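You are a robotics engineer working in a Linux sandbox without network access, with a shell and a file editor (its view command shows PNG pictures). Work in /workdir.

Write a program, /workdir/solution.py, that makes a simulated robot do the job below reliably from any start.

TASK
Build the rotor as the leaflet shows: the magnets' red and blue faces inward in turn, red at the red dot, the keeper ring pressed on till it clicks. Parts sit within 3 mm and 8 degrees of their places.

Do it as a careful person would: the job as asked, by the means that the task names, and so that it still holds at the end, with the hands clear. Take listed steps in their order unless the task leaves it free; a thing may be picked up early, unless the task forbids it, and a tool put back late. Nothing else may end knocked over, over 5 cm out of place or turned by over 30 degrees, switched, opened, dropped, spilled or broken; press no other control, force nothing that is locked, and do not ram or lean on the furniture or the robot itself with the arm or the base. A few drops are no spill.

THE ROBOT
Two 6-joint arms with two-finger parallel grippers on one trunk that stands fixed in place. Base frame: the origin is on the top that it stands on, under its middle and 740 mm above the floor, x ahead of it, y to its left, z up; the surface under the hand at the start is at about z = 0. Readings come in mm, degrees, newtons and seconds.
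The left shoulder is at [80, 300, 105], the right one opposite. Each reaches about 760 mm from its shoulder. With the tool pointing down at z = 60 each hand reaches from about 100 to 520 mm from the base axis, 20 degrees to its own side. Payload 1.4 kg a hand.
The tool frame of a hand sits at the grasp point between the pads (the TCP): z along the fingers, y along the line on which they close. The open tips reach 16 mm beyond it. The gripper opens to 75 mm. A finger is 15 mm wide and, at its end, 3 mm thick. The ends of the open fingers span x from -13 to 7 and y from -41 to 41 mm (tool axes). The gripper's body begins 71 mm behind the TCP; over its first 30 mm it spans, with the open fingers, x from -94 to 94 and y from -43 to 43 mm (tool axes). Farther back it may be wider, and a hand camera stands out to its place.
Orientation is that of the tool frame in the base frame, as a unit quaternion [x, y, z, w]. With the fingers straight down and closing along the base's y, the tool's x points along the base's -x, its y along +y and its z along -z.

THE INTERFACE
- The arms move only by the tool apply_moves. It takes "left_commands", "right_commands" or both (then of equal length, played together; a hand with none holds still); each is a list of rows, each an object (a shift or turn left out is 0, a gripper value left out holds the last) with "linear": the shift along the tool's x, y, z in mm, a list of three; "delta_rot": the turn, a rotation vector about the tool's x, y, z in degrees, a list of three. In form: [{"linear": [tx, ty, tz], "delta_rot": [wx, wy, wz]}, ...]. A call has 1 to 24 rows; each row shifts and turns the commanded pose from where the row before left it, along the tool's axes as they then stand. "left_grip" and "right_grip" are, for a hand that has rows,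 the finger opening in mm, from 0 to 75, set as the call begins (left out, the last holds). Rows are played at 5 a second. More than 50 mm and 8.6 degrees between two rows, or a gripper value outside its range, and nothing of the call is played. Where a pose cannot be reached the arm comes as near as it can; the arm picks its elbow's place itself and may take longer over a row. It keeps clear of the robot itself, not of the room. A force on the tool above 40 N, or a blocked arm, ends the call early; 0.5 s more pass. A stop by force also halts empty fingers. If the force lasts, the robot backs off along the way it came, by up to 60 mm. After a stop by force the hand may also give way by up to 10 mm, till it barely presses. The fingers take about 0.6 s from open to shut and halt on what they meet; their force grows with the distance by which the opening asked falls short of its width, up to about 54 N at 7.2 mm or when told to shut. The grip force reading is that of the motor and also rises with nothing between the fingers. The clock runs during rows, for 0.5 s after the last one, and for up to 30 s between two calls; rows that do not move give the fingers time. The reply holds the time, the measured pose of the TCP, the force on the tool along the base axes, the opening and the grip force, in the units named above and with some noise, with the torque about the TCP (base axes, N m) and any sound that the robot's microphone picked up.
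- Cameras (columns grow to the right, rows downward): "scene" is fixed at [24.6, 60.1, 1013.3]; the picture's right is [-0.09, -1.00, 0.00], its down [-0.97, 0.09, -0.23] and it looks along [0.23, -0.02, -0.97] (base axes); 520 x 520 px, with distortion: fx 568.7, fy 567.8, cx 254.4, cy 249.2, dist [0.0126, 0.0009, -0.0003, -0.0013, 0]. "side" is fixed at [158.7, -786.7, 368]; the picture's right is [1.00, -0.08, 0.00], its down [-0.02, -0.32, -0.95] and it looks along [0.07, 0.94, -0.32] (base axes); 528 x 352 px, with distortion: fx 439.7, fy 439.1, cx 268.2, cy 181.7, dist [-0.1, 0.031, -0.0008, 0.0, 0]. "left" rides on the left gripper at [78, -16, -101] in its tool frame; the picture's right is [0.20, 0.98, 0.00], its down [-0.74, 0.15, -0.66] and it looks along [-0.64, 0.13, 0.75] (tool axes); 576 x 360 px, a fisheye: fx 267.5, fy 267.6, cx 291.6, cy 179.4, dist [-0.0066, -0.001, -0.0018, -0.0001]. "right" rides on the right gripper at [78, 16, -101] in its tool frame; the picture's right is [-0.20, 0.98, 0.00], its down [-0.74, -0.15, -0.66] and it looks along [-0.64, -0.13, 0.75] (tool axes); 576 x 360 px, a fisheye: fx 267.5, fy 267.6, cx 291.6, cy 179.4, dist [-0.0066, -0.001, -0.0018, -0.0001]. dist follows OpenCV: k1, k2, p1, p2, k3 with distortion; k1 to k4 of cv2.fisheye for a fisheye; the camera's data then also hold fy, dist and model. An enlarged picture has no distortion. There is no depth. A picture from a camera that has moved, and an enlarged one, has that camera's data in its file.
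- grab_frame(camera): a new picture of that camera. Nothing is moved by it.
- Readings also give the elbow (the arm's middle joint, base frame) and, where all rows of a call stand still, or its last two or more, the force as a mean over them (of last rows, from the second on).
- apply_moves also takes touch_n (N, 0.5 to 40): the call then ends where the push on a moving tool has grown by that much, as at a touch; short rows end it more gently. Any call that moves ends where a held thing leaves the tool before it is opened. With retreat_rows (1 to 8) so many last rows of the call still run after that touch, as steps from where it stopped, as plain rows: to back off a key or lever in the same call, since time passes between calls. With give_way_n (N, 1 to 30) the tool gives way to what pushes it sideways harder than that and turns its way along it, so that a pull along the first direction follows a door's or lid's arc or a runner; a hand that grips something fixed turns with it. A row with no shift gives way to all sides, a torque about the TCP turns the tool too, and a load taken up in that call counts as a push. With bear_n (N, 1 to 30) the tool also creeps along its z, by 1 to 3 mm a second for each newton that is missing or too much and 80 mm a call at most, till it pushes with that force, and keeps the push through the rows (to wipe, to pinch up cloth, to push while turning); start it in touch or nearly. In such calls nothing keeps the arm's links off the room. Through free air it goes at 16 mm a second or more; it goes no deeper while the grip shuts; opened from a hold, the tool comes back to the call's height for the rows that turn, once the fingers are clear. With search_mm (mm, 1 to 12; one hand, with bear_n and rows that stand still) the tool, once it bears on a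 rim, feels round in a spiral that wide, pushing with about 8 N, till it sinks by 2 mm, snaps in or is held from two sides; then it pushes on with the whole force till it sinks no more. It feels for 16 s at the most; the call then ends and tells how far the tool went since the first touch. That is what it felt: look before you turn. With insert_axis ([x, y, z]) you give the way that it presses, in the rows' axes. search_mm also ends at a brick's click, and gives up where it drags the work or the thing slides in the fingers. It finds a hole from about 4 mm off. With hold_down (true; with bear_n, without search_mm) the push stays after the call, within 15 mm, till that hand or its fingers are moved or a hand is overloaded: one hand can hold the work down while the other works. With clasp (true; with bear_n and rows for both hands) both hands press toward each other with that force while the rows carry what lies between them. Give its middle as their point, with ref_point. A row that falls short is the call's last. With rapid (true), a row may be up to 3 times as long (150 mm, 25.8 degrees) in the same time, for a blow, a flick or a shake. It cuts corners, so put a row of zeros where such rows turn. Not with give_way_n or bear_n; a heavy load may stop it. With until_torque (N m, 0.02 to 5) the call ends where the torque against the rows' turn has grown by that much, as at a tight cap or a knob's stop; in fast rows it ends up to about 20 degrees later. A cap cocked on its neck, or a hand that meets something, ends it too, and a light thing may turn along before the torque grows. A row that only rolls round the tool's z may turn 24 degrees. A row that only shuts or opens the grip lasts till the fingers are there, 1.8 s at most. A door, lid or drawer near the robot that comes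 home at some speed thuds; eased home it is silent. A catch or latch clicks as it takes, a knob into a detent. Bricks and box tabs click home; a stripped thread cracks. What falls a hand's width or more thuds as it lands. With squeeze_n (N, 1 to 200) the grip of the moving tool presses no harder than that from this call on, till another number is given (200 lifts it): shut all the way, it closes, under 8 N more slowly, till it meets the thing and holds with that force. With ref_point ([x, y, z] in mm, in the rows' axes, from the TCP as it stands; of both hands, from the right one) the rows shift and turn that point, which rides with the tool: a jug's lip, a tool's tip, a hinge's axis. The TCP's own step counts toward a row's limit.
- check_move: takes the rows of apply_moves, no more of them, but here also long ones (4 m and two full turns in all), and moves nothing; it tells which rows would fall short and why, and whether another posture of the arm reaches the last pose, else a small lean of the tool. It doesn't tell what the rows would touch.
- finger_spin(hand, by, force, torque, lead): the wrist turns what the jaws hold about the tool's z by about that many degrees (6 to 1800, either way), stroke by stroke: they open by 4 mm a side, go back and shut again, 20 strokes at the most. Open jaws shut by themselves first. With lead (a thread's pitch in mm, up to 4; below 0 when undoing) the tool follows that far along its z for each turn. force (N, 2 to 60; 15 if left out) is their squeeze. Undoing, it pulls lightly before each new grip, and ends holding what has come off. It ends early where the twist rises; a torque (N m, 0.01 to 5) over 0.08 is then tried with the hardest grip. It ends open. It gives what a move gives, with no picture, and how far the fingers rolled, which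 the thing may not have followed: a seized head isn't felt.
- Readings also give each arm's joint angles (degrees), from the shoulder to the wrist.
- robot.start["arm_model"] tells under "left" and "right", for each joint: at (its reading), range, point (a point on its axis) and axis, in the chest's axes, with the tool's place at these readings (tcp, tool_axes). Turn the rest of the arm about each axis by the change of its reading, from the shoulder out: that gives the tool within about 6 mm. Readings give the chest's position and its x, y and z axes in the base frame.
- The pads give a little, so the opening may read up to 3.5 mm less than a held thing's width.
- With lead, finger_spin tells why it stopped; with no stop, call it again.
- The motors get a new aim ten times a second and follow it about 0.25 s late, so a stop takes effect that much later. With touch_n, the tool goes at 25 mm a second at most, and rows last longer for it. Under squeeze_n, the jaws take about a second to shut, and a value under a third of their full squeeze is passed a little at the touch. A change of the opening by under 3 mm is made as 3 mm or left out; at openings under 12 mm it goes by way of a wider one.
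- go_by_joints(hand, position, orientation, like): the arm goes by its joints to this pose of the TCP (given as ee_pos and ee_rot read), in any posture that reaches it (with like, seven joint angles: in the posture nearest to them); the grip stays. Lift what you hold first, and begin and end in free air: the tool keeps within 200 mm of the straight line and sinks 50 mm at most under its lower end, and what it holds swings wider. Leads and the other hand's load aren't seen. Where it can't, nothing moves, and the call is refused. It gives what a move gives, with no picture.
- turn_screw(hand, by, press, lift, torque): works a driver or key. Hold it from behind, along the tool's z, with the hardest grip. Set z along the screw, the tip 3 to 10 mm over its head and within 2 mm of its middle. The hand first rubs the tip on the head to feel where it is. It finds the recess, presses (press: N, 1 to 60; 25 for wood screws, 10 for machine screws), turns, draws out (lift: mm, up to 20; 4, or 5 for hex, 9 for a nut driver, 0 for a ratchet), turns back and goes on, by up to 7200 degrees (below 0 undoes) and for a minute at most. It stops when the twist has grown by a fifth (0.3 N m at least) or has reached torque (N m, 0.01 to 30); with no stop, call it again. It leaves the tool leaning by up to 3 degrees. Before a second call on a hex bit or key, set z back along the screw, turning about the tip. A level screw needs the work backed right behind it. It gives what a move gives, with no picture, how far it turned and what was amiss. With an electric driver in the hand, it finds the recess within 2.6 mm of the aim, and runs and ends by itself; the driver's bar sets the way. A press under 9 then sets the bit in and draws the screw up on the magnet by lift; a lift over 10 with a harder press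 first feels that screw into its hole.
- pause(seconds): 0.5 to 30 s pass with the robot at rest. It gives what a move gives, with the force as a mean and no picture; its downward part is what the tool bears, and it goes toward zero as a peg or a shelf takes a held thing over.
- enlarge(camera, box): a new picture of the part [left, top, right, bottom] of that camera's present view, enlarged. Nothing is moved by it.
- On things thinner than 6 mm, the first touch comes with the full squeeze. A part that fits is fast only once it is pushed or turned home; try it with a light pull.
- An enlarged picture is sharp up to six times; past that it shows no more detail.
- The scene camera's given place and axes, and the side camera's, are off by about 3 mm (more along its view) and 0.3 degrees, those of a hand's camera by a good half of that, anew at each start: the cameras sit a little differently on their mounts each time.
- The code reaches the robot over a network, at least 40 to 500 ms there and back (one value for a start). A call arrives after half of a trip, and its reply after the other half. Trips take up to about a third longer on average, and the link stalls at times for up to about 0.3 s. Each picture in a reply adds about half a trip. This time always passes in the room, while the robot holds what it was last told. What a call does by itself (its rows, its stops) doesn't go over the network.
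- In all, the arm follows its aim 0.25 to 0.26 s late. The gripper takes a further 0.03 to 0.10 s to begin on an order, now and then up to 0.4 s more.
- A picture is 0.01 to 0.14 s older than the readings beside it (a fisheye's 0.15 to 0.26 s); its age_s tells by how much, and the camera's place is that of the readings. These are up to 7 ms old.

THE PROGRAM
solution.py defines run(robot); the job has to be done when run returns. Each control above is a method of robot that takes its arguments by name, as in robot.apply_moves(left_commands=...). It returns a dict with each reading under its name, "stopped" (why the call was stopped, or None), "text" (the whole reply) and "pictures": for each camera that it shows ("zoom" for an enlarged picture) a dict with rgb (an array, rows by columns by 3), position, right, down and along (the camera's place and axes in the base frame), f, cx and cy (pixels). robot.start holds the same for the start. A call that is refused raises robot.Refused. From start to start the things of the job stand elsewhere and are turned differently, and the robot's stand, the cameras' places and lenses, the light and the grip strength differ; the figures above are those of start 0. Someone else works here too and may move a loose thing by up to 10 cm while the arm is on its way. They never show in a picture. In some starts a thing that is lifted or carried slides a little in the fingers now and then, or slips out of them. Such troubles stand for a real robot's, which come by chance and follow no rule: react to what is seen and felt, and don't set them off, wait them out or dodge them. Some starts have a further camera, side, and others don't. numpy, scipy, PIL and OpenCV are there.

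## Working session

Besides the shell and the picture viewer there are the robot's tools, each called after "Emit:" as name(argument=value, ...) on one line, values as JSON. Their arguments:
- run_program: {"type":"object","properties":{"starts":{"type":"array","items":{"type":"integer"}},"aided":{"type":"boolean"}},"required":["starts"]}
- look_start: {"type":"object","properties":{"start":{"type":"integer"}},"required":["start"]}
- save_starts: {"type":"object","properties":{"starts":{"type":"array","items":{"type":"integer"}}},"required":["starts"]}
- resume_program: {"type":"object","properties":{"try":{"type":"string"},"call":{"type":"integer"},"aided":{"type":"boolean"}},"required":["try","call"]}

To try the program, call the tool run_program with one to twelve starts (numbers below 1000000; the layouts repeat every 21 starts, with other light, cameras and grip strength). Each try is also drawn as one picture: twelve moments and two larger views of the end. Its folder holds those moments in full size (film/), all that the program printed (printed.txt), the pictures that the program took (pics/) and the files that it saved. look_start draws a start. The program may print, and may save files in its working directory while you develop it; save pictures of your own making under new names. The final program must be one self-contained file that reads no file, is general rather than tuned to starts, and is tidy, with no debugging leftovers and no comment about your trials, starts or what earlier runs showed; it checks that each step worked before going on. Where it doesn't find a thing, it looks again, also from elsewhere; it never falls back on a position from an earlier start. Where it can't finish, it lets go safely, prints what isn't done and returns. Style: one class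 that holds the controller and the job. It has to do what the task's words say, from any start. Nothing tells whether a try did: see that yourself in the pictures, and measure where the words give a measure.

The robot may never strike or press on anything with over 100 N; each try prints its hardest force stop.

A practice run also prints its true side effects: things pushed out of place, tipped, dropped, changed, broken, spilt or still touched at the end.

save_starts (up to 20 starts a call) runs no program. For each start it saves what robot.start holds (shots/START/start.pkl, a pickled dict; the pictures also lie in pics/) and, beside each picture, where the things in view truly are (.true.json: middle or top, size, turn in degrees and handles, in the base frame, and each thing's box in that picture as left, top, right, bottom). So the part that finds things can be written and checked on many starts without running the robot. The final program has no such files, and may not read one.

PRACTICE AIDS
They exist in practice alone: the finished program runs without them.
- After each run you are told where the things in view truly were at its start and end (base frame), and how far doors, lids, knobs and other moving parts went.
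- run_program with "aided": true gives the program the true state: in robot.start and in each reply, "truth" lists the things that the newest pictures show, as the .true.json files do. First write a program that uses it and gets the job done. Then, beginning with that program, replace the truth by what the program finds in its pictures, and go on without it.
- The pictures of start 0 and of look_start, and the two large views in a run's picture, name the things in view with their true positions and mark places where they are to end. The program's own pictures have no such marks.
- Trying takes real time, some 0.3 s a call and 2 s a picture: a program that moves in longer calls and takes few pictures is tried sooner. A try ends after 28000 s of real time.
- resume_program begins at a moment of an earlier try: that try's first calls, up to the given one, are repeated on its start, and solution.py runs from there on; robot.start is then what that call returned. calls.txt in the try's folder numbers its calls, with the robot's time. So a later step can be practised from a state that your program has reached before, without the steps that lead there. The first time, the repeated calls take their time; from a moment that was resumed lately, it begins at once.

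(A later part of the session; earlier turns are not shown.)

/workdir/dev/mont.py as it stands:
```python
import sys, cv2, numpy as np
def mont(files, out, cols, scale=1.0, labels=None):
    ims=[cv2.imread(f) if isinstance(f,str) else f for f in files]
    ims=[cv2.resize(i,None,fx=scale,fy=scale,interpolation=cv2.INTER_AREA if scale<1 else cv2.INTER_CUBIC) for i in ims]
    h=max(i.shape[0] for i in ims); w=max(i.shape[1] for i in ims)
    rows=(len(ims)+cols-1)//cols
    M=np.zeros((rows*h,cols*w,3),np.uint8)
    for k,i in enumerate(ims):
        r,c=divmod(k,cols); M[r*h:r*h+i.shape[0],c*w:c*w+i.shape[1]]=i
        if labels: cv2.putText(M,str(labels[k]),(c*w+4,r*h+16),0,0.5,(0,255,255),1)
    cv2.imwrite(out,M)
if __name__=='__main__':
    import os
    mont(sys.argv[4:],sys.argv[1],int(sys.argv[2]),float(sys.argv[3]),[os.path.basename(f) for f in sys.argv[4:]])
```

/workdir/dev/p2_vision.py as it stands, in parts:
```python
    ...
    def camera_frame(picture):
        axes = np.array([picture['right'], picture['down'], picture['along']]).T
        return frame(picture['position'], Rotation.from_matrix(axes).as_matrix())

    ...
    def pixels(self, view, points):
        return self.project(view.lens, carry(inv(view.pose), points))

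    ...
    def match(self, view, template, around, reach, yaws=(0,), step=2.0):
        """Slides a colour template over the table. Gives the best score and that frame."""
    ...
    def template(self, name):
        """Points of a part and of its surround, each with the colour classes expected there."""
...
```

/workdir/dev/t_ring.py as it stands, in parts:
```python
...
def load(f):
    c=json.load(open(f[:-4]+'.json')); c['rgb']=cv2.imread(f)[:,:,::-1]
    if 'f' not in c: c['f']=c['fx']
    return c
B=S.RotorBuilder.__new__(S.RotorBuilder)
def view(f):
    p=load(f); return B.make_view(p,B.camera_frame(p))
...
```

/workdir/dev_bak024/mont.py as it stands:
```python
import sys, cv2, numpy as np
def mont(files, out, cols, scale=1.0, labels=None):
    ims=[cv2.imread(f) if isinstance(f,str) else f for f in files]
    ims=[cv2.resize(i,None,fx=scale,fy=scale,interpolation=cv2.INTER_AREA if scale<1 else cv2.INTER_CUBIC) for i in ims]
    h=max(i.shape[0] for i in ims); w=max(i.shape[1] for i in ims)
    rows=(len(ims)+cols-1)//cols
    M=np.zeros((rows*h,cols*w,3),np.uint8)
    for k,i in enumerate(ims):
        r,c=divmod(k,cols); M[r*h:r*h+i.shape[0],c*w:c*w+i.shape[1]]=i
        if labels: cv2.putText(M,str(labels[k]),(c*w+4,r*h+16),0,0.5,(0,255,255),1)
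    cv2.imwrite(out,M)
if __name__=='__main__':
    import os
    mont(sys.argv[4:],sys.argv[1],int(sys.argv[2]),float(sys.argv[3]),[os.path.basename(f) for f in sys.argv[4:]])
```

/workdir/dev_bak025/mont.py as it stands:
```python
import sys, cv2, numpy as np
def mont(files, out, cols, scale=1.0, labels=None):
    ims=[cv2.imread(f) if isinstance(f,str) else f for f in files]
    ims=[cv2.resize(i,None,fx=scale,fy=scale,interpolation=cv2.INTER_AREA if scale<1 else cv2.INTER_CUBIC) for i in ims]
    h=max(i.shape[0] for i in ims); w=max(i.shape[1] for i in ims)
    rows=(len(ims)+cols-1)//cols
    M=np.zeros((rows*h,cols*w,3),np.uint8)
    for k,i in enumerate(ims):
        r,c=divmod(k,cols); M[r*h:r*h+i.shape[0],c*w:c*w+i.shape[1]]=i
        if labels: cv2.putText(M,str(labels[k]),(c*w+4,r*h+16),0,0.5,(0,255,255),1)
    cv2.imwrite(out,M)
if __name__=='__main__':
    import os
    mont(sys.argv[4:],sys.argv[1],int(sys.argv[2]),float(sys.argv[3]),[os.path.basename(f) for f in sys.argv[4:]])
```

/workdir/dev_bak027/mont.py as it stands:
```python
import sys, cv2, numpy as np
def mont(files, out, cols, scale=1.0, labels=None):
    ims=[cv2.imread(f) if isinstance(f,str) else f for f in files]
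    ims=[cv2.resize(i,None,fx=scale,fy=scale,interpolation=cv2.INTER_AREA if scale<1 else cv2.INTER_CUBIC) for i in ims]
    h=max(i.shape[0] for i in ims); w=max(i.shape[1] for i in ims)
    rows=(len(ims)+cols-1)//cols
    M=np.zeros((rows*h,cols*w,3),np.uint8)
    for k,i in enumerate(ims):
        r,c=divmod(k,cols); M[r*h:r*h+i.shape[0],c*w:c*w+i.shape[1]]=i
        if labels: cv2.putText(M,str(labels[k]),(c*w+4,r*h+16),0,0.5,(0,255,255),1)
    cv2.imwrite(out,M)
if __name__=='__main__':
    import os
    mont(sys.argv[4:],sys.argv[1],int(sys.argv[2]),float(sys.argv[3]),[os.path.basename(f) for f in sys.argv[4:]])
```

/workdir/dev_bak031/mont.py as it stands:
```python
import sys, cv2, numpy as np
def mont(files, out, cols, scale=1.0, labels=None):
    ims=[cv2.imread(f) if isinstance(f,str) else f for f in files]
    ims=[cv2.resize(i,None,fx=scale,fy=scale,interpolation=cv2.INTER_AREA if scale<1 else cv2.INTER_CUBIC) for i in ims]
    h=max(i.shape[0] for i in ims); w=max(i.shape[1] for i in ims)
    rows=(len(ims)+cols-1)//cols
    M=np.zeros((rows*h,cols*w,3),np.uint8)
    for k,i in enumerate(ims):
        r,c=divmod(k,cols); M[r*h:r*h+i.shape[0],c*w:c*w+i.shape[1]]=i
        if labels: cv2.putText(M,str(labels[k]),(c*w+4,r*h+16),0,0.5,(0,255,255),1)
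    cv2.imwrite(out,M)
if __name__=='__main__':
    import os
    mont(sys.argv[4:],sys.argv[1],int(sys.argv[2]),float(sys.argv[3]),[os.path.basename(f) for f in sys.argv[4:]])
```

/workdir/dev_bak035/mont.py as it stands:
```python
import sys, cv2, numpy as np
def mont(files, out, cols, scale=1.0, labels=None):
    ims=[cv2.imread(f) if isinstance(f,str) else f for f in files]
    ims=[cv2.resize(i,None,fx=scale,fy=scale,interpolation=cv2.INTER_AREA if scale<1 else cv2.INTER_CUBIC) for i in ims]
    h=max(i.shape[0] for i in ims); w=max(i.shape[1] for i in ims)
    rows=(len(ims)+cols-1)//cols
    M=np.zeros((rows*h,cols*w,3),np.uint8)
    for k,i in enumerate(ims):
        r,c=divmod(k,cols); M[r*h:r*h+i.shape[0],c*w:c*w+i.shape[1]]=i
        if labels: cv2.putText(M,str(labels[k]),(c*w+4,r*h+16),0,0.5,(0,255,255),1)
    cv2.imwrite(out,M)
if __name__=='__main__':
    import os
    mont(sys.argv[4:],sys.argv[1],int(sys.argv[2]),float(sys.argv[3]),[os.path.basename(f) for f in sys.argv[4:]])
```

Emit:
run_program(starts=[117,138,100,121,84,85,88,89,91,93,94,95])

```text
start 117: the program ran to its end; ended at 533 s after 383 calls; force stops 0; side effects: none; picture: runs/040_start117/film.png
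truly, at the start (base frame, mm): steel rotor ring middle [357.0, 422.0, 15.0], turned 172.0 degrees; rotor magnet middle [235.0, 435.0, 20.0], turned -90.0 degrees; rotor magnet middle [235.0, 395.0, 20.0], turned -90.0 degrees; rotor magnet middle [235.0, 355.0, 20.0], turned 90.0 degrees; rotor magnet middle [235.0, 315.0, 20.0], turned -90.0 degrees; rotor magnet middle [235.0, 275.0, 20.0], turned 90.0 degrees; rotor magnet middle [235.0, -15.0, 20.0], turned 90.0 degrees; rotor magnet middle [235.0, -55.0, 20.0], turned 90.0 degrees; rotor magnet middle [235.0, -95.0, 20.0], turned -90.0 degrees; rotor magnet middle [235.0, -135.0, 20.0], turned 90.0 degrees; rotor magnet middle [235.0, -175.0, 20.0], turned -90.0 degrees; keeper ring middle [356.0, -85.0, 6.0], turned -46.0 degrees; leaflet middle [618.0, 14.0, 133.0], turned -90.0 degrees
truly, at the end (base frame, mm): steel rotor ring middle [320.0, 130.0, 25.0], turned 123.0 degrees; rotor magnet middle [334.0, 85.0, 25.0], turned -162.0 degrees; rotor magnet middle [273.0, 130.0, 25.0], turned -91.0 degrees; rotor magnet middle [282.0, 157.0, 25.0], turned 54.0 degrees; rotor magnet middle [334.0, 175.0, 25.0], turned -18.0 degrees; rotor magnet middle [367.0, 130.0, 25.0], turned -90.0 degrees; rotor magnet middle [305.0, 175.0, 25.0], turned -162.0 degrees; rotor magnet middle [358.0, 158.0, 25.0], turned 126.0 degrees; rotor magnet middle [305.0, 85.0, 25.0], turned -19.0 degrees; rotor magnet middle [358.0, 102.0, 25.0], turned 54.0 degrees; rotor magnet middle [282.0, 102.0, 25.0], turned 126.0 degrees; keeper ring middle [320.0, 130.0, 40.0], turned -11.0 degrees; long axle middle [235.0, -865.0, 101.0], turned -90.0 degrees; planet carrier middle [-5.0, -830.0, 19.0], turned -90.0 degrees; rotor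 bell middle [235.0, -950.0, 34.0], turned -90.0 degrees
The rotor is built.

start 138: the program ran to its end; ended at 520 s after 378 calls; force stops 0; side effects: none; picture: runs/040_start138/film.png
truly, at the start (base frame, mm): steel rotor ring middle [357.0, 422.0, 15.0], turned 172.0 degrees; rotor magnet middle [235.0, 435.0, 20.0], turned -90.0 degrees; rotor magnet middle [235.0, 395.0, 20.0], turned -90.0 degrees; rotor magnet middle [235.0, 355.0, 20.0], turned 90.0 degrees; rotor magnet middle [235.0, 315.0, 20.0], turned -90.0 degrees; rotor magnet middle [235.0, 275.0, 20.0], turned 90.0 degrees; rotor magnet middle [235.0, -15.0, 20.0], turned 90.0 degrees; rotor magnet middle [235.0, -55.0, 20.0], turned 90.0 degrees; rotor magnet middle [235.0, -95.0, 20.0], turned -90.0 degrees; rotor magnet middle [235.0, -135.0, 20.0], turned 90.0 degrees; rotor magnet middle [235.0, -175.0, 20.0], turned -90.0 degrees; keeper ring middle [356.0, -85.0, 6.0], turned -46.0 degrees; leaflet middle [618.0, 14.0, 133.0], turned -90.0 degrees
truly, at the end (base frame, mm): steel rotor ring middle [320.0, 130.0, 25.0], turned 124.0 degrees; rotor magnet middle [335.0, 85.0, 25.0], turned -162.0 degrees; rotor magnet middle [305.0, 175.0, 25.0], turned -162.0 degrees; rotor magnet middle [273.0, 130.0, 25.0], turned -90.0 degrees; rotor magnet middle [334.0, 175.0, 25.0], turned -18.0 degrees; rotor magnet middle [367.0, 130.0, 25.0], turned -90.0 degrees; rotor magnet middle [358.0, 157.0, 25.0], turned 126.0 degrees; rotor magnet middle [305.0, 85.0, 25.0], turned -18.0 degrees; rotor magnet middle [358.0, 102.0, 25.0], turned 54.0 degrees; rotor magnet middle [282.0, 102.0, 25.0], turned 125.0 degrees; keeper ring middle [320.0, 130.0, 40.0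], turned -7.0 degrees; long axle middle [235.0, -865.0, 101.0], turned -90.0 degrees; planet carrier middle [-5.0, -830.0, 19.0], turned -90.0 degrees; rotor bell middle [235.0, -950.0, 34.0], turned -90.0 degrees
The rotor is built.

start 100: the program ran to its end; ended at 644 s after 428 calls; force stops 0; side effects: none; picture: runs/040_start100/film.png
truly, at the start (base frame, mm): steel rotor ring middle [379.0, 251.0, 15.0], turned -97.0 degrees; rotor magnet middle [235.0, 335.0, 20.0], turned -90.0 degrees; rotor magnet middle [235.0, 295.0, 20.0], turned -90.0 degrees; rotor magnet middle [235.0, 255.0, 20.0], turned 90.0 degrees; rotor magnet middle [235.0, 215.0, 20.0], turned -90.0 degrees; rotor magnet middle [235.0, 175.0, 20.0], turned 90.0 degrees; rotor magnet middle [235.0, -115.0, 20.0], turned 90.0 degrees; rotor magnet middle [235.0, -155.0, 20.0], turned 90.0 degrees; rotor magnet middle [235.0, -195.0, 20.0], turned -90.0 degrees; rotor magnet middle [235.0, -235.0, 20.0], turned 90.0 degrees; rotor magnet middle [235.0, -275.0, 20.0], turned -90.0 degrees; keeper ring middle [350.0, -258.0, 6.0], turned 123.0 degrees; leaflet middle [618.0, -4.0, 133.0], turned -102.0 degrees
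truly, at the end (base frame, mm): steel rotor ring middle [320.0, 30.0, 25.0], turned -129.0 degrees; rotor magnet middle [305.0, 75.0, 25.0], turned -162.0 degrees; rotor magnet middle [358.0, 2.0, 25.0], turned 53.0 degrees; rotor magnet middle [335.0, 75.0, 25.0], turned -18.0 degrees; rotor magnet middle [367.0, 30.0, 25.0], turned -90.0 degrees; rotor magnet middle [282.0, 57.0, 25.0], turned 54.0 degrees; rotor magnet middle [282.0, 2.0, 25.0], turned 125.0 degrees; rotor magnet middle [305.0, -15.0, 25.0], turned -18.0 degrees; rotor magnet middle [335.0, -15.0, 25.0], turned -162.0 degrees; rotor magnet middle [358.0, 58.0, 25.0], turned 125.0 degrees; keeper ring middle [320.0, 30.0, 40.0], turned 121.0 degrees
The rotor is built.

start 121: the program ran to its end; ended at 619 s after 397 calls; force stops 0; side effects: none; picture: runs/040_start121/film.png
truly, at the start (base frame, mm): steel rotor ring middle [379.0, 251.0, 15.0], turned -97.0 degrees; rotor magnet middle [235.0, 335.0, 20.0], turned -90.0 degrees; rotor magnet middle [235.0, 295.0, 20.0], turned -90.0 degrees; rotor magnet middle [235.0, 255.0, 20.0], turned 90.0 degrees; rotor magnet middle [235.0, 215.0, 20.0], turned -90.0 degrees; rotor magnet middle [235.0, 175.0, 20.0], turned 90.0 degrees; rotor magnet middle [235.0, -115.0, 20.0], turned 90.0 degrees; rotor magnet middle [235.0, -155.0, 20.0], turned 90.0 degrees; rotor magnet middle [235.0, -195.0, 20.0], turned -90.0 degrees; rotor magnet middle [235.0, -235.0, 20.0], turned 90.0 degrees; rotor magnet middle [235.0, -275.0, 20.0], turned -90.0 degrees; keeper ring middle [350.0, -258.0, 6.0], turned 123.0 degrees; leaflet middle [618.0, -4.0, 133.0], turned -102.0 degrees
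truly, at the end (base frame, mm): steel rotor ring middle [320.0, 30.0, 25.0], turned -131.0 degrees; rotor magnet middle [358.0, 58.0, 25.0], turned 125.0 degrees; rotor magnet middle [358.0, 2.0, 25.0], turned 54.0 degrees; rotor magnet middle [305.0, 75.0, 25.0], turned -162.0 degrees; rotor magnet middle [367.0, 30.0, 25.0], turned -90.0 degrees; rotor magnet middle [282.0, 58.0, 25.0], turned 54.0 degrees; rotor magnet middle [282.0, 3.0, 25.0], turned 125.0 degrees; rotor magnet middle [305.0, -15.0, 25.0], turned -18.0 degrees; rotor magnet middle [335.0, 75.0, 25.0], turned -18.0 degrees; rotor magnet middle [334.0, -15.0, 25.0], turned -163.0 degrees; keeper ring middle [320.0, 30.0, 40.0], turned 149.0 degrees
The rotor is built.

start 84: the program ran to its end; ended at 676 s after 414 calls; force stops 0; side effects: none; picture: runs/040_start84/film.png
truly, at the start (base frame, mm): steel rotor ring middle [379.0, 299.0, 15.0], turned 144.0 degrees; rotor magnet middle [235.0, 335.0, 20.0], turned -90.0 degrees; rotor magnet middle [235.0, 295.0, 20.0], turned -90.0 degrees; rotor magnet middle [235.0, 255.0, 20.0], turned 90.0 degrees; rotor magnet middle [235.0, 215.0, 20.0], turned -90.0 degrees; rotor magnet middle [235.0, 175.0, 20.0], turned 90.0 degrees; rotor magnet middle [235.0, -115.0, 20.0], turned 90.0 degrees; rotor magnet middle [235.0, -155.0, 20.0], turned 90.0 degrees; rotor magnet middle [235.0, -195.0, 20.0], turned -90.0 degrees; rotor magnet middle [235.0, -235.0, 20.0], turned 90.0 degrees; rotor magnet middle [235.0, -275.0, 20.0], turned -90.0 degrees; keeper ring middle [363.0, -204.0, 6.0], turned 174.0 degrees; leaflet middle [576.0, -59.0, 133.0], turned -98.0 degrees
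truly, at the end (base frame, mm): steel rotor ring middle [320.0, 30.0, 25.0], turned 101.0 degrees; rotor magnet middle [305.0, 75.0, 25.0], turned -162.0 degrees; rotor magnet middle [358.0, 58.0, 25.0], turned 126.0 degrees; rotor magnet middle [335.0, 75.0, 25.0], turned -18.0 degrees; rotor magnet middle [367.0, 30.0, 25.0], turned -91.0 degrees; rotor magnet middle [282.0, 57.0, 25.0], turned 54.0 degrees; rotor magnet middle [358.0, 2.0, 25.0], turned 54.0 degrees; rotor magnet middle [306.0, -15.0, 25.0], turned -18.0 degrees; rotor magnet middle [273.0, 30.0, 25.0], turned -90.0 degrees; rotor magnet middle [334.0, -15.0, 25.0], turned -162.0 degrees; rotor magnet middle [281.0, 2.0, 25.0], turned 125.0 degrees; keeper ring middle [320.0, 30.0, 40.0], turned -168.0 degrees; long axle middle [235.0, -965.0, 101.0], turned -90.0 degrees
The rotor is built.

start 85: the program ran to its end; ended at 488 s after 380 calls; force stops 0; side effects: none; picture: runs/040_start85/film.png
truly, at the start (base frame, mm): steel rotor ring middle [383.0, 314.0, 15.0], turned -47.0 degrees; rotor magnet middle [235.0, 385.0, 20.0], turned -90.0 degrees; rotor magnet middle [235.0, 345.0, 20.0], turned -90.0 degrees; rotor magnet middle [235.0, 305.0, 20.0], turned 90.0 degrees; rotor magnet middle [235.0, 265.0, 20.0], turned -90.0 degrees; rotor magnet middle [235.0, 225.0, 20.0], turned 90.0 degrees; rotor magnet middle [235.0, -65.0, 20.0], turned 90.0 degrees; rotor magnet middle [235.0, -105.0, 20.0], turned 90.0 degrees; rotor magnet middle [235.0, -145.0, 20.0], turned -90.0 degrees; rotor magnet middle [235.0, -185.0, 20.0], turned 90.0 degrees; rotor magnet middle [235.0, -225.0, 20.0], turned -90.0 degrees; keeper ring middle [368.0, -128.0, 6.0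], turned 34.0 degrees; leaflet middle [586.0, -23.0, 133.0], turned -84.0 degrees
truly, at the end (base frame, mm): steel rotor ring middle [320.0, 80.0, 25.0], turned -94.0 degrees; rotor magnet middle [335.0, 35.0, 25.0], turned -162.0 degrees; rotor magnet middle [334.0, 125.0, 25.0], turned -18.0 degrees; rotor magnet middle [367.0, 80.0, 25.0], turned -90.0 degrees; rotor magnet middle [358.0, 108.0, 25.0], turned 126.0 degrees; rotor magnet middle [358.0, 52.0, 25.0], turned 54.0 degrees; rotor magnet middle [272.0, 80.0, 25.0], turned -91.0 degrees; rotor magnet middle [305.0, 35.0, 25.0], turned -18.0 degrees; rotor magnet middle [282.0, 52.0, 25.0], turned 126.0 degrees; keeper ring middle [320.0, 80.0, 40.0], turned 76.0 degrees; long axle middle [235.0, -915.0, 101.0], turned -90.0 degrees
The rotor is built.

start 88: the program ran to its end; ended at 1097 s after 704 calls; force stops 0; side effects: none; picture: runs/040_start88/film.png
truly, at the start (base frame, mm): steel rotor ring middle [405.0, 173.0, 15.0], turned 76.0 degrees; rotor magnet middle [235.0, 285.0, 20.0], turned -90.0 degrees; rotor magnet middle [235.0, 245.0, 20.0], turned -90.0 degrees; rotor magnet middle [235.0, 205.0, 20.0], turned 90.0 degrees; rotor magnet middle [235.0, 165.0, 20.0], turned -90.0 degrees; rotor magnet middle [235.0, 125.0, 20.0], turned 90.0 degrees; rotor magnet middle [235.0, -165.0, 20.0], turned 90.0 degrees; rotor magnet middle [235.0, -205.0, 20.0], turned 90.0 degrees; rotor magnet middle [235.0, -245.0, 20.0], turned -90.0 degrees; rotor magnet middle [235.0, -285.0, 20.0], turned 90.0 degrees; rotor magnet middle [235.0, -325.0, 20.0], turned -90.0 degrees; keeper ring middle [383.0, -213.0, 6.0], turned 154.0 degrees; leaflet middle [627.0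, -52.0, 133.0], turned -82.0 degrees
truly, at the end (base frame, mm): steel rotor ring middle [320.0, -20.0, 25.0], turned 55.0 degrees; rotor magnet middle [273.0, -20.0, 25.0], turned -90.0 degrees; rotor magnet middle [306.0, 25.0, 25.0], turned -162.0 degrees; rotor magnet middle [334.0, -65.0, 25.0], turned -162.0 degrees; rotor magnet middle [335.0, 25.0, 25.0], turned -18.0 degrees; rotor magnet middle [282.0, 8.0, 25.0], turned 54.0 degrees; rotor magnet middle [358.0, -48.0, 25.0], turned 54.0 degrees; rotor magnet middle [306.0, -65.0, 25.0], turned -18.0 degrees; rotor magnet middle [358.0, 8.0, 25.0], turned 127.0 degrees; rotor magnet middle [282.0, -48.0, 25.0], turned 126.0 degrees; rotor magnet middle [367.0, -20.0, 25.0], turned -90.0 degrees; keeper ring middle [320.0, -20.0, 40.0], turned 175.0 degrees
The rotor is built.

start 89: the program ran to its end; ended at 678 s after 396 calls; force stops 0; side effects: none; picture: runs/040_start89/film.png
truly, at the start (base frame, mm): steel rotor ring middle [391.0, 259.0, 15.0], turned -54.0 degrees; rotor magnet middle [235.0, 335.0, 20.0], turned -90.0 degrees; rotor magnet middle [235.0, 295.0, 20.0], turned -90.0 degrees; rotor magnet middle [235.0, 255.0, 20.0], turned 90.0 degrees; rotor magnet middle [235.0, 215.0, 20.0], turned -90.0 degrees; rotor magnet middle [235.0, 175.0, 20.0], turned 90.0 degrees; rotor magnet middle [235.0, -115.0, 20.0], turned 90.0 degrees; rotor magnet middle [235.0, -155.0, 20.0], turned 90.0 degrees; rotor magnet middle [235.0, -195.0, 20.0], turned -90.0 degrees; rotor magnet middle [235.0, -235.0, 20.0], turned 90.0 degrees; rotor magnet middle [235.0, -275.0, 20.0], turned -90.0 degrees; keeper ring middle [345.0, -175.0, 6.0], turned -110.0 degrees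; leaflet middle [617.0, -69.0, 133.0], turned -94.0 degrees
truly, at the end (base frame, mm): steel rotor ring middle [320.0, 30.0, 25.0], turned -92.0 degrees; rotor magnet middle [358.0, 58.0, 25.0], turned 126.0 degrees; rotor magnet middle [358.0, 3.0, 25.0], turned 54.0 degrees; rotor magnet middle [334.0, 75.0, 25.0], turned -18.0 degrees; rotor magnet middle [305.0, 75.0, 25.0], turned -162.0 degrees; rotor magnet middle [282.0, 58.0, 25.0], turned 55.0 degrees; rotor magnet middle [282.0, 2.0, 25.0], turned 126.0 degrees; rotor magnet middle [306.0, -15.0, 25.0], turned -18.0 degrees; rotor magnet middle [367.0, 30.0, 25.0], turned -90.0 degrees; rotor magnet middle [334.0, -15.0, 25.0], turned -162.0 degrees; keeper ring middle [320.0, 30.0, 40.0], turned -127.0 degrees; long axle middle [235.0, -965.0, 101.0], turned -90.0 degrees
The rotor is built.

start 91: the program ran to its end; ended at 504 s after 379 calls; force stops 0; side effects: none; picture: runs/040_start91/film.png
truly, at the start (base frame, mm): steel rotor ring middle [405.0, 254.0, 15.0], turned -159.0 degrees; rotor magnet middle [235.0, 335.0, 20.0], turned -90.0 degrees; rotor magnet middle [235.0, 295.0, 20.0], turned -90.0 degrees; rotor magnet middle [235.0, 255.0, 20.0], turned 90.0 degrees; rotor magnet middle [235.0, 215.0, 20.0], turned -90.0 degrees; rotor magnet middle [235.0, 175.0, 20.0], turned 90.0 degrees; rotor magnet middle [235.0, -115.0, 20.0], turned 90.0 degrees; rotor magnet middle [235.0, -155.0, 20.0], turned 90.0 degrees; rotor magnet middle [235.0, -195.0, 20.0], turned -90.0 degrees; rotor magnet middle [235.0, -235.0, 20.0], turned 90.0 degrees; rotor magnet middle [235.0, -275.0, 20.0], turned -90.0 degrees; keeper ring middle [393.0, -185.0, 6.0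], turned 82.0 degrees; leaflet middle [637.0, 61.0, 133.0], turned -79.0 degrees
truly, at the end (base frame, mm): steel rotor ring middle [320.0, 30.0, 25.0], turned 167.0 degrees; rotor magnet middle [358.0, 58.0, 25.0], turned 126.0 degrees; rotor magnet middle [335.0, 75.0, 25.0], turned -18.0 degrees; rotor magnet middle [367.0, 30.0, 25.0], turned -90.0 degrees; rotor magnet middle [282.0, 57.0, 25.0], turned 54.0 degrees; rotor magnet middle [358.0, 2.0, 25.0], turned 54.0 degrees; rotor magnet middle [305.0, -15.0, 25.0], turned -17.0 degrees; rotor magnet middle [273.0, 30.0, 25.0], turned -89.0 degrees; rotor magnet middle [282.0, 2.0, 25.0], turned 127.0 degrees; rotor magnet middle [334.0, -15.0, 25.0], turned -162.0 degrees; keeper ring middle [320.0, 30.0, 40.0], turned 99.0 degrees; long axle middle [235.0, -965.0, 101.0], turned -90.0 degrees
The rotor is built.

start 93: the program ran to its end; ended at 623 s after 394 calls; force stops 0; side effects: none; picture: runs/040_start93/film.png
truly, at the start (base frame, mm): steel rotor ring middle [366.0, 214.0, 15.0], turned 46.0 degrees; rotor magnet middle [235.0, 335.0, 20.0], turned -90.0 degrees; rotor magnet middle [235.0, 295.0, 20.0], turned -90.0 degrees; rotor magnet middle [235.0, 255.0, 20.0], turned 90.0 degrees; rotor magnet middle [235.0, 215.0, 20.0], turned -90.0 degrees; rotor magnet middle [235.0, 175.0, 20.0], turned 90.0 degrees; rotor magnet middle [235.0, -115.0, 20.0], turned 90.0 degrees; rotor magnet middle [235.0, -155.0, 20.0], turned 90.0 degrees; rotor magnet middle [235.0, -195.0, 20.0], turned -90.0 degrees; rotor magnet middle [235.0, -235.0, 20.0], turned 90.0 degrees; rotor magnet middle [235.0, -275.0, 20.0], turned -90.0 degrees; keeper ring middle [405.0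, -187.0, 6.0], turned -60.0 degrees; leaflet middle [615.0, -102.0, 133.0], turned -91.0 degrees
truly, at the end (base frame, mm): steel rotor ring middle [320.0, 30.0, 25.0], turned 20.0 degrees; rotor magnet middle [358.0, 58.0, 25.0], turned 126.0 degrees; rotor magnet middle [334.0, 75.0, 25.0], turned -18.0 degrees; rotor magnet middle [367.0, 30.0, 25.0], turned -90.0 degrees; rotor magnet middle [282.0, 58.0, 25.0], turned 54.0 degrees; rotor magnet middle [359.0, 2.0, 25.0], turned 54.0 degrees; rotor magnet middle [305.0, -15.0, 25.0], turned -18.0 degrees; rotor magnet middle [273.0, 30.0, 25.0], turned -90.0 degrees; rotor magnet middle [282.0, 2.0, 25.0], turned 126.0 degrees; rotor magnet middle [334.0, -15.0, 25.0], turned -162.0 degrees; keeper ring middle [320.0, 30.0, 40.0], turned -43.0 degrees
The rotor is built.

start 94: the program ran to its end; ended at 475 s after 362 calls; force stops 0; side effects: none; picture: runs/040_start94/film.png
truly, at the start (base frame, mm): steel rotor ring middle [357.0, 211.0, 15.0], turned 132.0 degrees; rotor magnet middle [235.0, 335.0, 20.0], turned -90.0 degrees; rotor magnet middle [235.0, 295.0, 20.0], turned -90.0 degrees; rotor magnet middle [235.0, 255.0, 20.0], turned 90.0 degrees; rotor magnet middle [235.0, 215.0, 20.0], turned -90.0 degrees; rotor magnet middle [235.0, 175.0, 20.0], turned 90.0 degrees; rotor magnet middle [235.0, -115.0, 20.0], turned 90.0 degrees; rotor magnet middle [235.0, -155.0, 20.0], turned 90.0 degrees; rotor magnet middle [235.0, -195.0, 20.0], turned -90.0 degrees; rotor magnet middle [235.0, -235.0, 20.0], turned 90.0 degrees; rotor magnet middle [235.0, -275.0, 20.0], turned -90.0 degrees; keeper ring middle [372.0, -178.0, 6.0], turned 133.0 degrees; leaflet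 middle [642.0, 12.0, 133.0], turned -86.0 degrees
truly, at the end (base frame, mm): steel rotor ring middle [320.0, 30.0, 25.0], turned 107.0 degrees; rotor magnet middle [358.0, 58.0, 25.0], turned 126.0 degrees; rotor magnet middle [334.0, 75.0, 25.0], turned -18.0 degrees; rotor magnet middle [367.0, 30.0, 25.0], turned -90.0 degrees; rotor magnet middle [358.0, 3.0, 25.0], turned 54.0 degrees; rotor magnet middle [306.0, -15.0, 25.0], turned -18.0 degrees; rotor magnet middle [272.0, 30.0, 25.0], turned -90.0 degrees; rotor magnet middle [282.0, 2.0, 25.0], turned 126.0 degrees; rotor magnet middle [334.0, -15.0, 25.0], turned -161.0 degrees; keeper ring middle [320.0, 30.0, 40.0], turned 146.0 degrees; long axle middle [235.0, -965.0, 101.0], turned -90.0 degrees
The rotor is built.

start 95: the program ran to its end; ended at 510 s after 410 calls; force stops 0; side effects: none; picture: runs/040_start95/film.png
truly, at the start (base frame, mm): steel rotor ring middle [369.0, 199.0, 15.0], turned 82.0 degrees; rotor magnet middle [235.0, 335.0, 20.0], turned -90.0 degrees; rotor magnet middle [235.0, 295.0, 20.0], turned -90.0 degrees; rotor magnet middle [235.0, 255.0, 20.0], turned 90.0 degrees; rotor magnet middle [235.0, 215.0, 20.0], turned -90.0 degrees; rotor magnet middle [235.0, 175.0, 20.0], turned 90.0 degrees; rotor magnet middle [235.0, -115.0, 20.0], turned 90.0 degrees; rotor magnet middle [235.0, -155.0, 20.0], turned 90.0 degrees; rotor magnet middle [235.0, -195.0, 20.0], turned -90.0 degrees; rotor magnet middle [235.0, -235.0, 20.0], turned 90.0 degrees; rotor magnet middle [235.0, -275.0, 20.0], turned -90.0 degrees; keeper ring middle [413.0, -166.0, 6.0], turned -135.0 degrees; leaflet middle [648.0, -45.0, 133.0], turned -87.0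 degrees
truly, at the end (base frame, mm): steel rotor ring middle [320.0, 30.0, 25.0], turned 55.0 degrees; rotor magnet middle [306.0, 75.0, 25.0], turned -162.0 degrees; rotor magnet middle [358.0, 2.0, 25.0], turned 53.0 degrees; rotor magnet middle [334.0, 75.0, 25.0], turned -19.0 degrees; rotor magnet middle [367.0, 30.0, 25.0], turned -90.0 degrees; rotor magnet middle [282.0, 58.0, 25.0], turned 54.0 degrees; rotor magnet middle [282.0, 3.0, 25.0], turned 126.0 degrees; rotor magnet middle [305.0, -15.0, 25.0], turned -18.0 degrees; rotor magnet middle [273.0, 30.0, 25.0], turned -89.0 degrees; rotor magnet middle [334.0, -15.0, 25.0], turned -162.0 degrees; rotor magnet middle [358.0, 58.0, 25.0], turned 125.0 degrees; keeper ring middle [320.0, 30.0, 40.0], turned -120.0 degrees
The rotor is built.
```

```bash
cd /workdir && cat > dev/check.py <<'E'
import sys,glob,json,cv2,numpy as np,os
sys.path.insert(0,'dev')
from t_ring import *
from mont import mont
ims=[];lab=[]
for d in sorted(glob.glob('runs/%s_*'%sys.argv[1])):
    f=sorted(glob.glob(d+'/pics/*_scene.png')); v=view(f[1])
    J=B.match(v,B.template('jig'),(350,0),300,range(0,360,10),3.0)[1]
    u,w=B.pixels(v,J[None,:3,3]+[0,0,30])[0].astype(int)
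    ims.append(cv2.imread(f[-1])[w-45:w+45,u-45:u+45]); lab.append(d.split('start')[1])
    print(lab[-1],'scene',len(f),'joints',open(d+'/calls.txt').read().count('go_by_joints'),end=' | ')
mont(ims,'dev/m.png',4,3.2,lab)
E
python3 dev/check.py 040; echo; ls runs/040_start88/pics/*.png | xargs -n1 basename | sed 's/.png//' | tr '\n' ' ' | sed 's/_left/L/g;s/_right/R/g;s/_zoom/z/g;s/_scene/SCENE/g'
```

```text
100 scene 6 joints 2 | 117 scene 6 joints 2 | 121 scene 6 joints 2 | 138 scene 6 joints 2 | 84 scene 6 joints 2 | 85 scene 6 joints 2 | 88 scene 20 joints 5 | 89 scene 6 joints 2 | 91 scene 6 joints 2 | 93 scene 6 joints 2 | 94 scene 6 joints 2 | 95 scene 6 joints 2 | 
000L 000R 000SCENE 000_side 002SCENE 003z 004SCENE 005z 006SCENE 007z 010R 014L 016SCENE 020L 022L 032L 042SCENE 046R 050R 052R 063z 064R 068z 069R 072z 073R 077R 084R 086z 090L 094L 106z 107L 111z 113L 117L 122L 123z 125L 127L 134z 135L 140z 141L 145z 146L 148z 149L 154L 158L 159z 164R 166R 173z 174R 178z 179R 182z 183R 187R 191R 192z 198L 200L 211z 212L 216z 217L 219z 220L 224L 229L 230z 236R 238R 246R 247z 253R 254z 257R 258z 261SCENE 262SCENE 264R 265z 269z 281SCENE 283z 287z 308SCENE 310z 314z 330SCENE 332z 337z 352SCENE 354z 358z 370SCENE 372z 376z 392R 393z 399R 400z 403R 404z 407SCENE 408SCENE 410z 413z 425SCENE 427z 431z 446SCENE 448z 451z 462SCENE 464z 468z 482SCENE 484z 489z 499z 500R 504z 505R 508z 509R 513R 516R 520R 521z 525L 530L 536z 537L 541z 542L 547z 548L 552z 553L 557L 563L 564z 567L 573L 584z 585L 589z 590L 594z 595L 599L 605L 606z 610R 612R 620z 621R 623z 624R 628z 629R 633R 637R 638z 640R 642R 648z 649R 653z 654R 658z 659R 663z 664R 667z 668R 673R 675z 676R 678z 679R 681z 682R 686R 688z 689R 692z 693R 697R 701R 702z 704SCENE 706R 709R 714R 717R 721R 723R 727R 729L 733L 737L 742L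 744L 
```

View /workdir/dev/m.png

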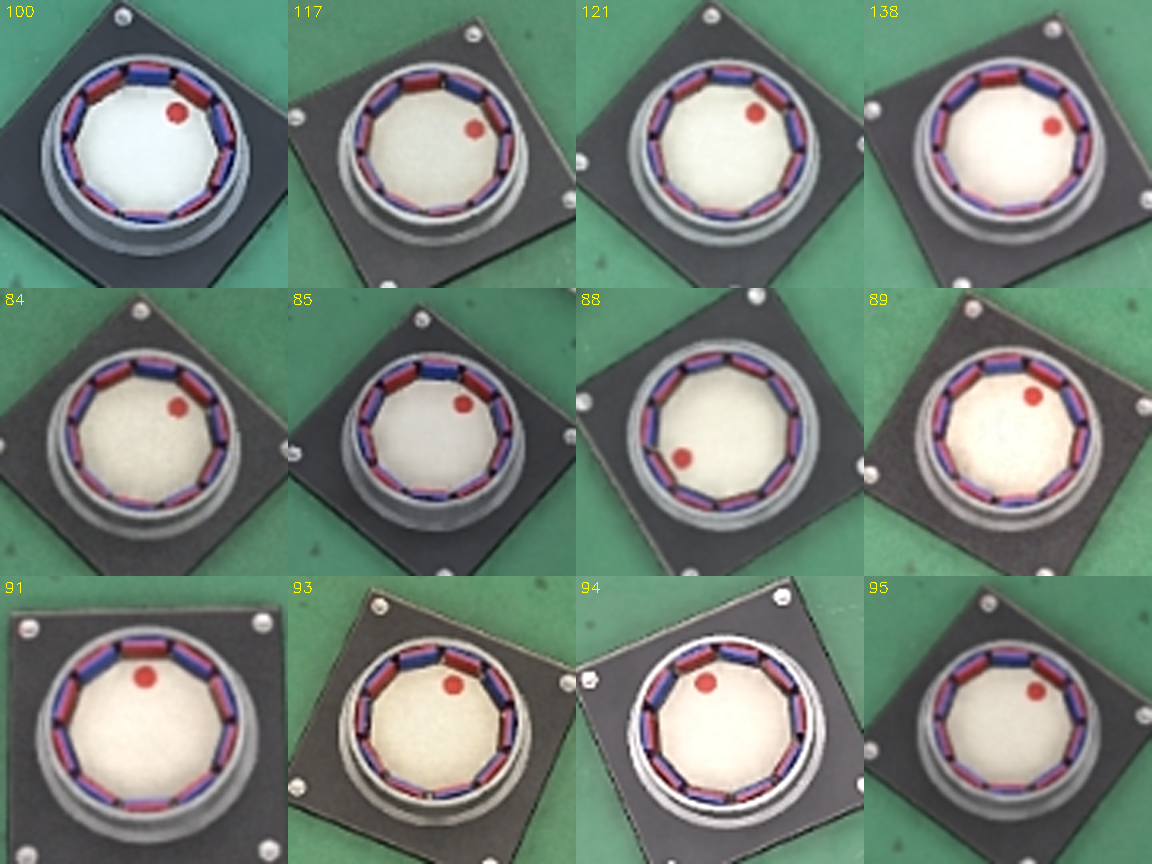

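```bash
cd /workdir && python3 - <<'E'
import sys,cv2,glob
sys.path.insert(0,'dev')
from mont import mont
d='runs/040_start88/pics/'
n=[32,42,238,247,262,265,283,310,332,354,372,410,427,448,464,484]
ims=[]
for k in n:
    im=cv2.imread(glob.glob(d+'%03d_*.png'%k)[0]); s=290/max(im.shape[:2]); ims.append(cv2.resize(im,None,fx=s,fy=s,interpolation=cv2.INTER_AREA))
mont(ims,'dev/m2.png',4,1.0,n)
E
```

```text
(no output)
```

View /workdir/dev/m2.png

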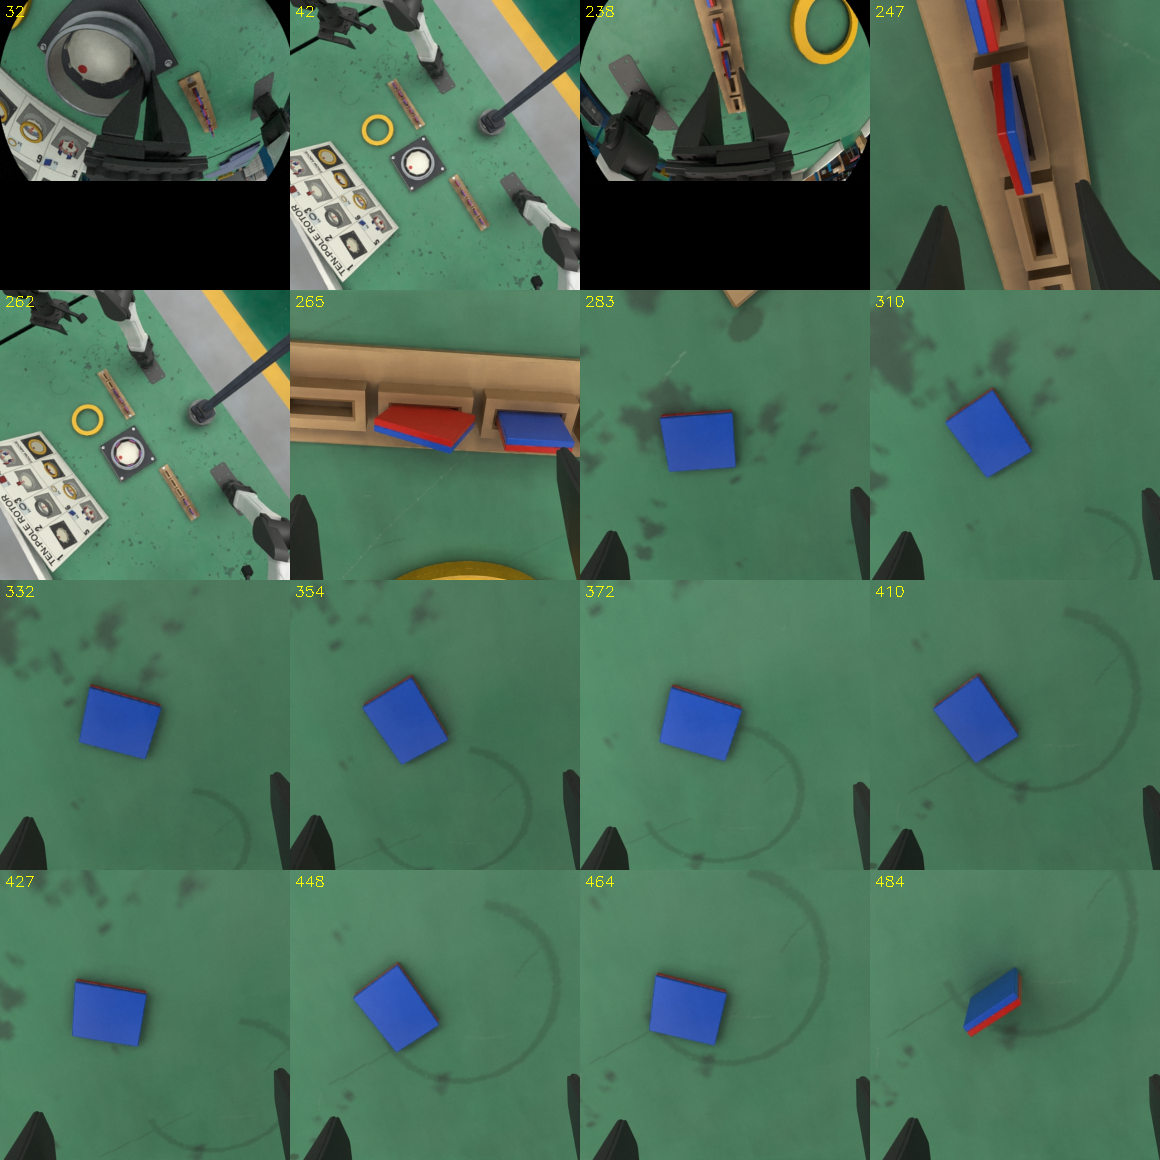

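```bash
cd /workdir && python3 - <<'E'
import sys,cv2,glob,json,numpy as np
sys.path.insert(0,'dev')
from t_ring import *
np.set_printoptions(suppress=True,precision=1,linewidth=170)
d='runs/040_start88/pics/'
st=load(d+'000_right.png')
for k in (269,287,314,337,358,376,413,431,451,468,489):
    c=json.load(open(glob.glob(d+'%03d_*.json'%k)[0])); C=B.camera_frame(c)
    print(k,'camera',C[:3,3],'along',C[:3,2]*100)
print(open('runs/040_start88/calls.txt').read().split('\n')[262:312].__repr__().replace(' s apply_moves','').replace("'",''))
E
cat dev/x7.py | head -40; grep -n "def dbg_load" -A16 dev/p5_dbg.py
```

```text
269 camera [ 213.1 -314.1  165.4] along [ 19.2  65.3 -73.3]
287 camera [ 285.  -423.3  159.1] along [-12.3  -2.8 -99.2]
314 camera [ 235.6 -378.3  126.3] along [ 68.9 -13.7 -71.2]
337 camera [ 321.6 -406.6  158.4] along [-10.6   1.3 -99.4]
358 camera [ 266.  -377.1  128.5] along [ 68.7 -12.8 -71.5]
376 camera [ 356.9 -406.6  160.6] along [ -9.7   1.1 -99.5]
413 camera [ 307.4 -411.5  127.3] along [ 69.8 -13.7 -70.3]
431 camera [ 330.7 -440.8  159.2] along [-11.2   0.3 -99.4]
451 camera [ 306.2 -411.2  128.2] along [ 69.3 -12.8 -70.9]
468 camera [ 395.3 -443.4  160.9] along [ -9.9   1.4 -99.5]
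489 camera [ 387.6 -500.   158.9] along [ 15.2  62.5 -76.6]
[263 410.3, 264 411.4, 265 412.4, 266 413.5, 267 415.8, 268 416.9, 269 418.6, 270 420.3, 271 424.9, 272 425.1 s grab_frame, 273 427.4, 274 427.6 s enlarge, 275 430.1, 276 431.7, 277 433.9, 278 434.0 s enlarge, 279 435.3, 280 436.4, 281 437.5, 282 438.6, 283 439.7, 284 441.6, 285 443.6, 286 446.8, 287 449.1, 288 451.1, 289 453.1, 290 454.7, 291 457.2, 292 461.2, 293 461.4 s grab_frame, 294 463.7, 295 463.9 s enlarge, 296 465.9, 297 471.5, 298 472.6, 299 474.6, 300 474.8 s enlarge, 301 476.1, 302 477.2, 303 479.1, 304 481.2, 305 484.3, 306 489.8, 307 491.7, 308 493.6, 309 494.7, 310 496.8, 311 498.5, 312 500.8]

    slip = None

    def take(self, arm, where, place, grip, thickness):
        self.move(arm, place @ grip, 4)
        self.set_grip(arm, 0, 6)
        if not max(2.0, thickness - 4) < arm.width < thickness + 4:
            raise Missed('the fingers did not close on the part')
        held, arm.load = inv(self.pose(arm)) @ place, (where, self.pose(arm))
        if self.slip:
            up, self.slip = self.slip, None
            self.log('DROP', up)
            self.move(arm, shifted(self.pose(arm), UP * up), 7)
            arm.load = None
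            self.set_grip(arm, 13, 2)
            raise Missed('dropped on purpose')
        self.rise(arm, CLEAR, 7)
        return held

    def run(self):
        import random
        random.seed(int(self.reply['left_ee_pos'][0] * 1000 + self.reply['right_ee_pos'][1] * 77))
        try:
            for arm in self.arms.values():
                self.calibrate_camera(arm)
            self.persist(self.find_jig)
            for side in (1, -1):
                self.persist(self.find_rack, side)
            for hand in ('right', 'left'):
                self.meet_jig(self.arms[hand])
            self.persist(self.mount, RING)
            self.ring_on = True
            self.persist(self.plan_magnets)
            for pocket, up in zip(ORDER, (28, 30, 42, 34)):
                self.slip = up + random.uniform(-3, 3)
                self.persist(self.fit_magnet, pocket)
                self.log('DONE', pocket)
            print('Fitted.')
        except Missed as reason:
            print('Not done:', reason, self.filled)
72:    def dbg_load(self):
73-        import base64, zlib
74-        self.__dict__.update(pickle.loads(zlib.decompress(base64.b64decode(RESUME)))); self.npic = 0
75-
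76-
77-class Counted:
78-    def __init__(self, robot):
79-        self.r, self.n, self.start, self.Refused = robot, 0, robot.start, robot.Refused
80-
81-    def __getattr__(self, name):
82-        def call(**k):
83-            self.n += 1
84-            return getattr(self.r, name)(**k)
85-        return call
86-
87-RESUME = None
```

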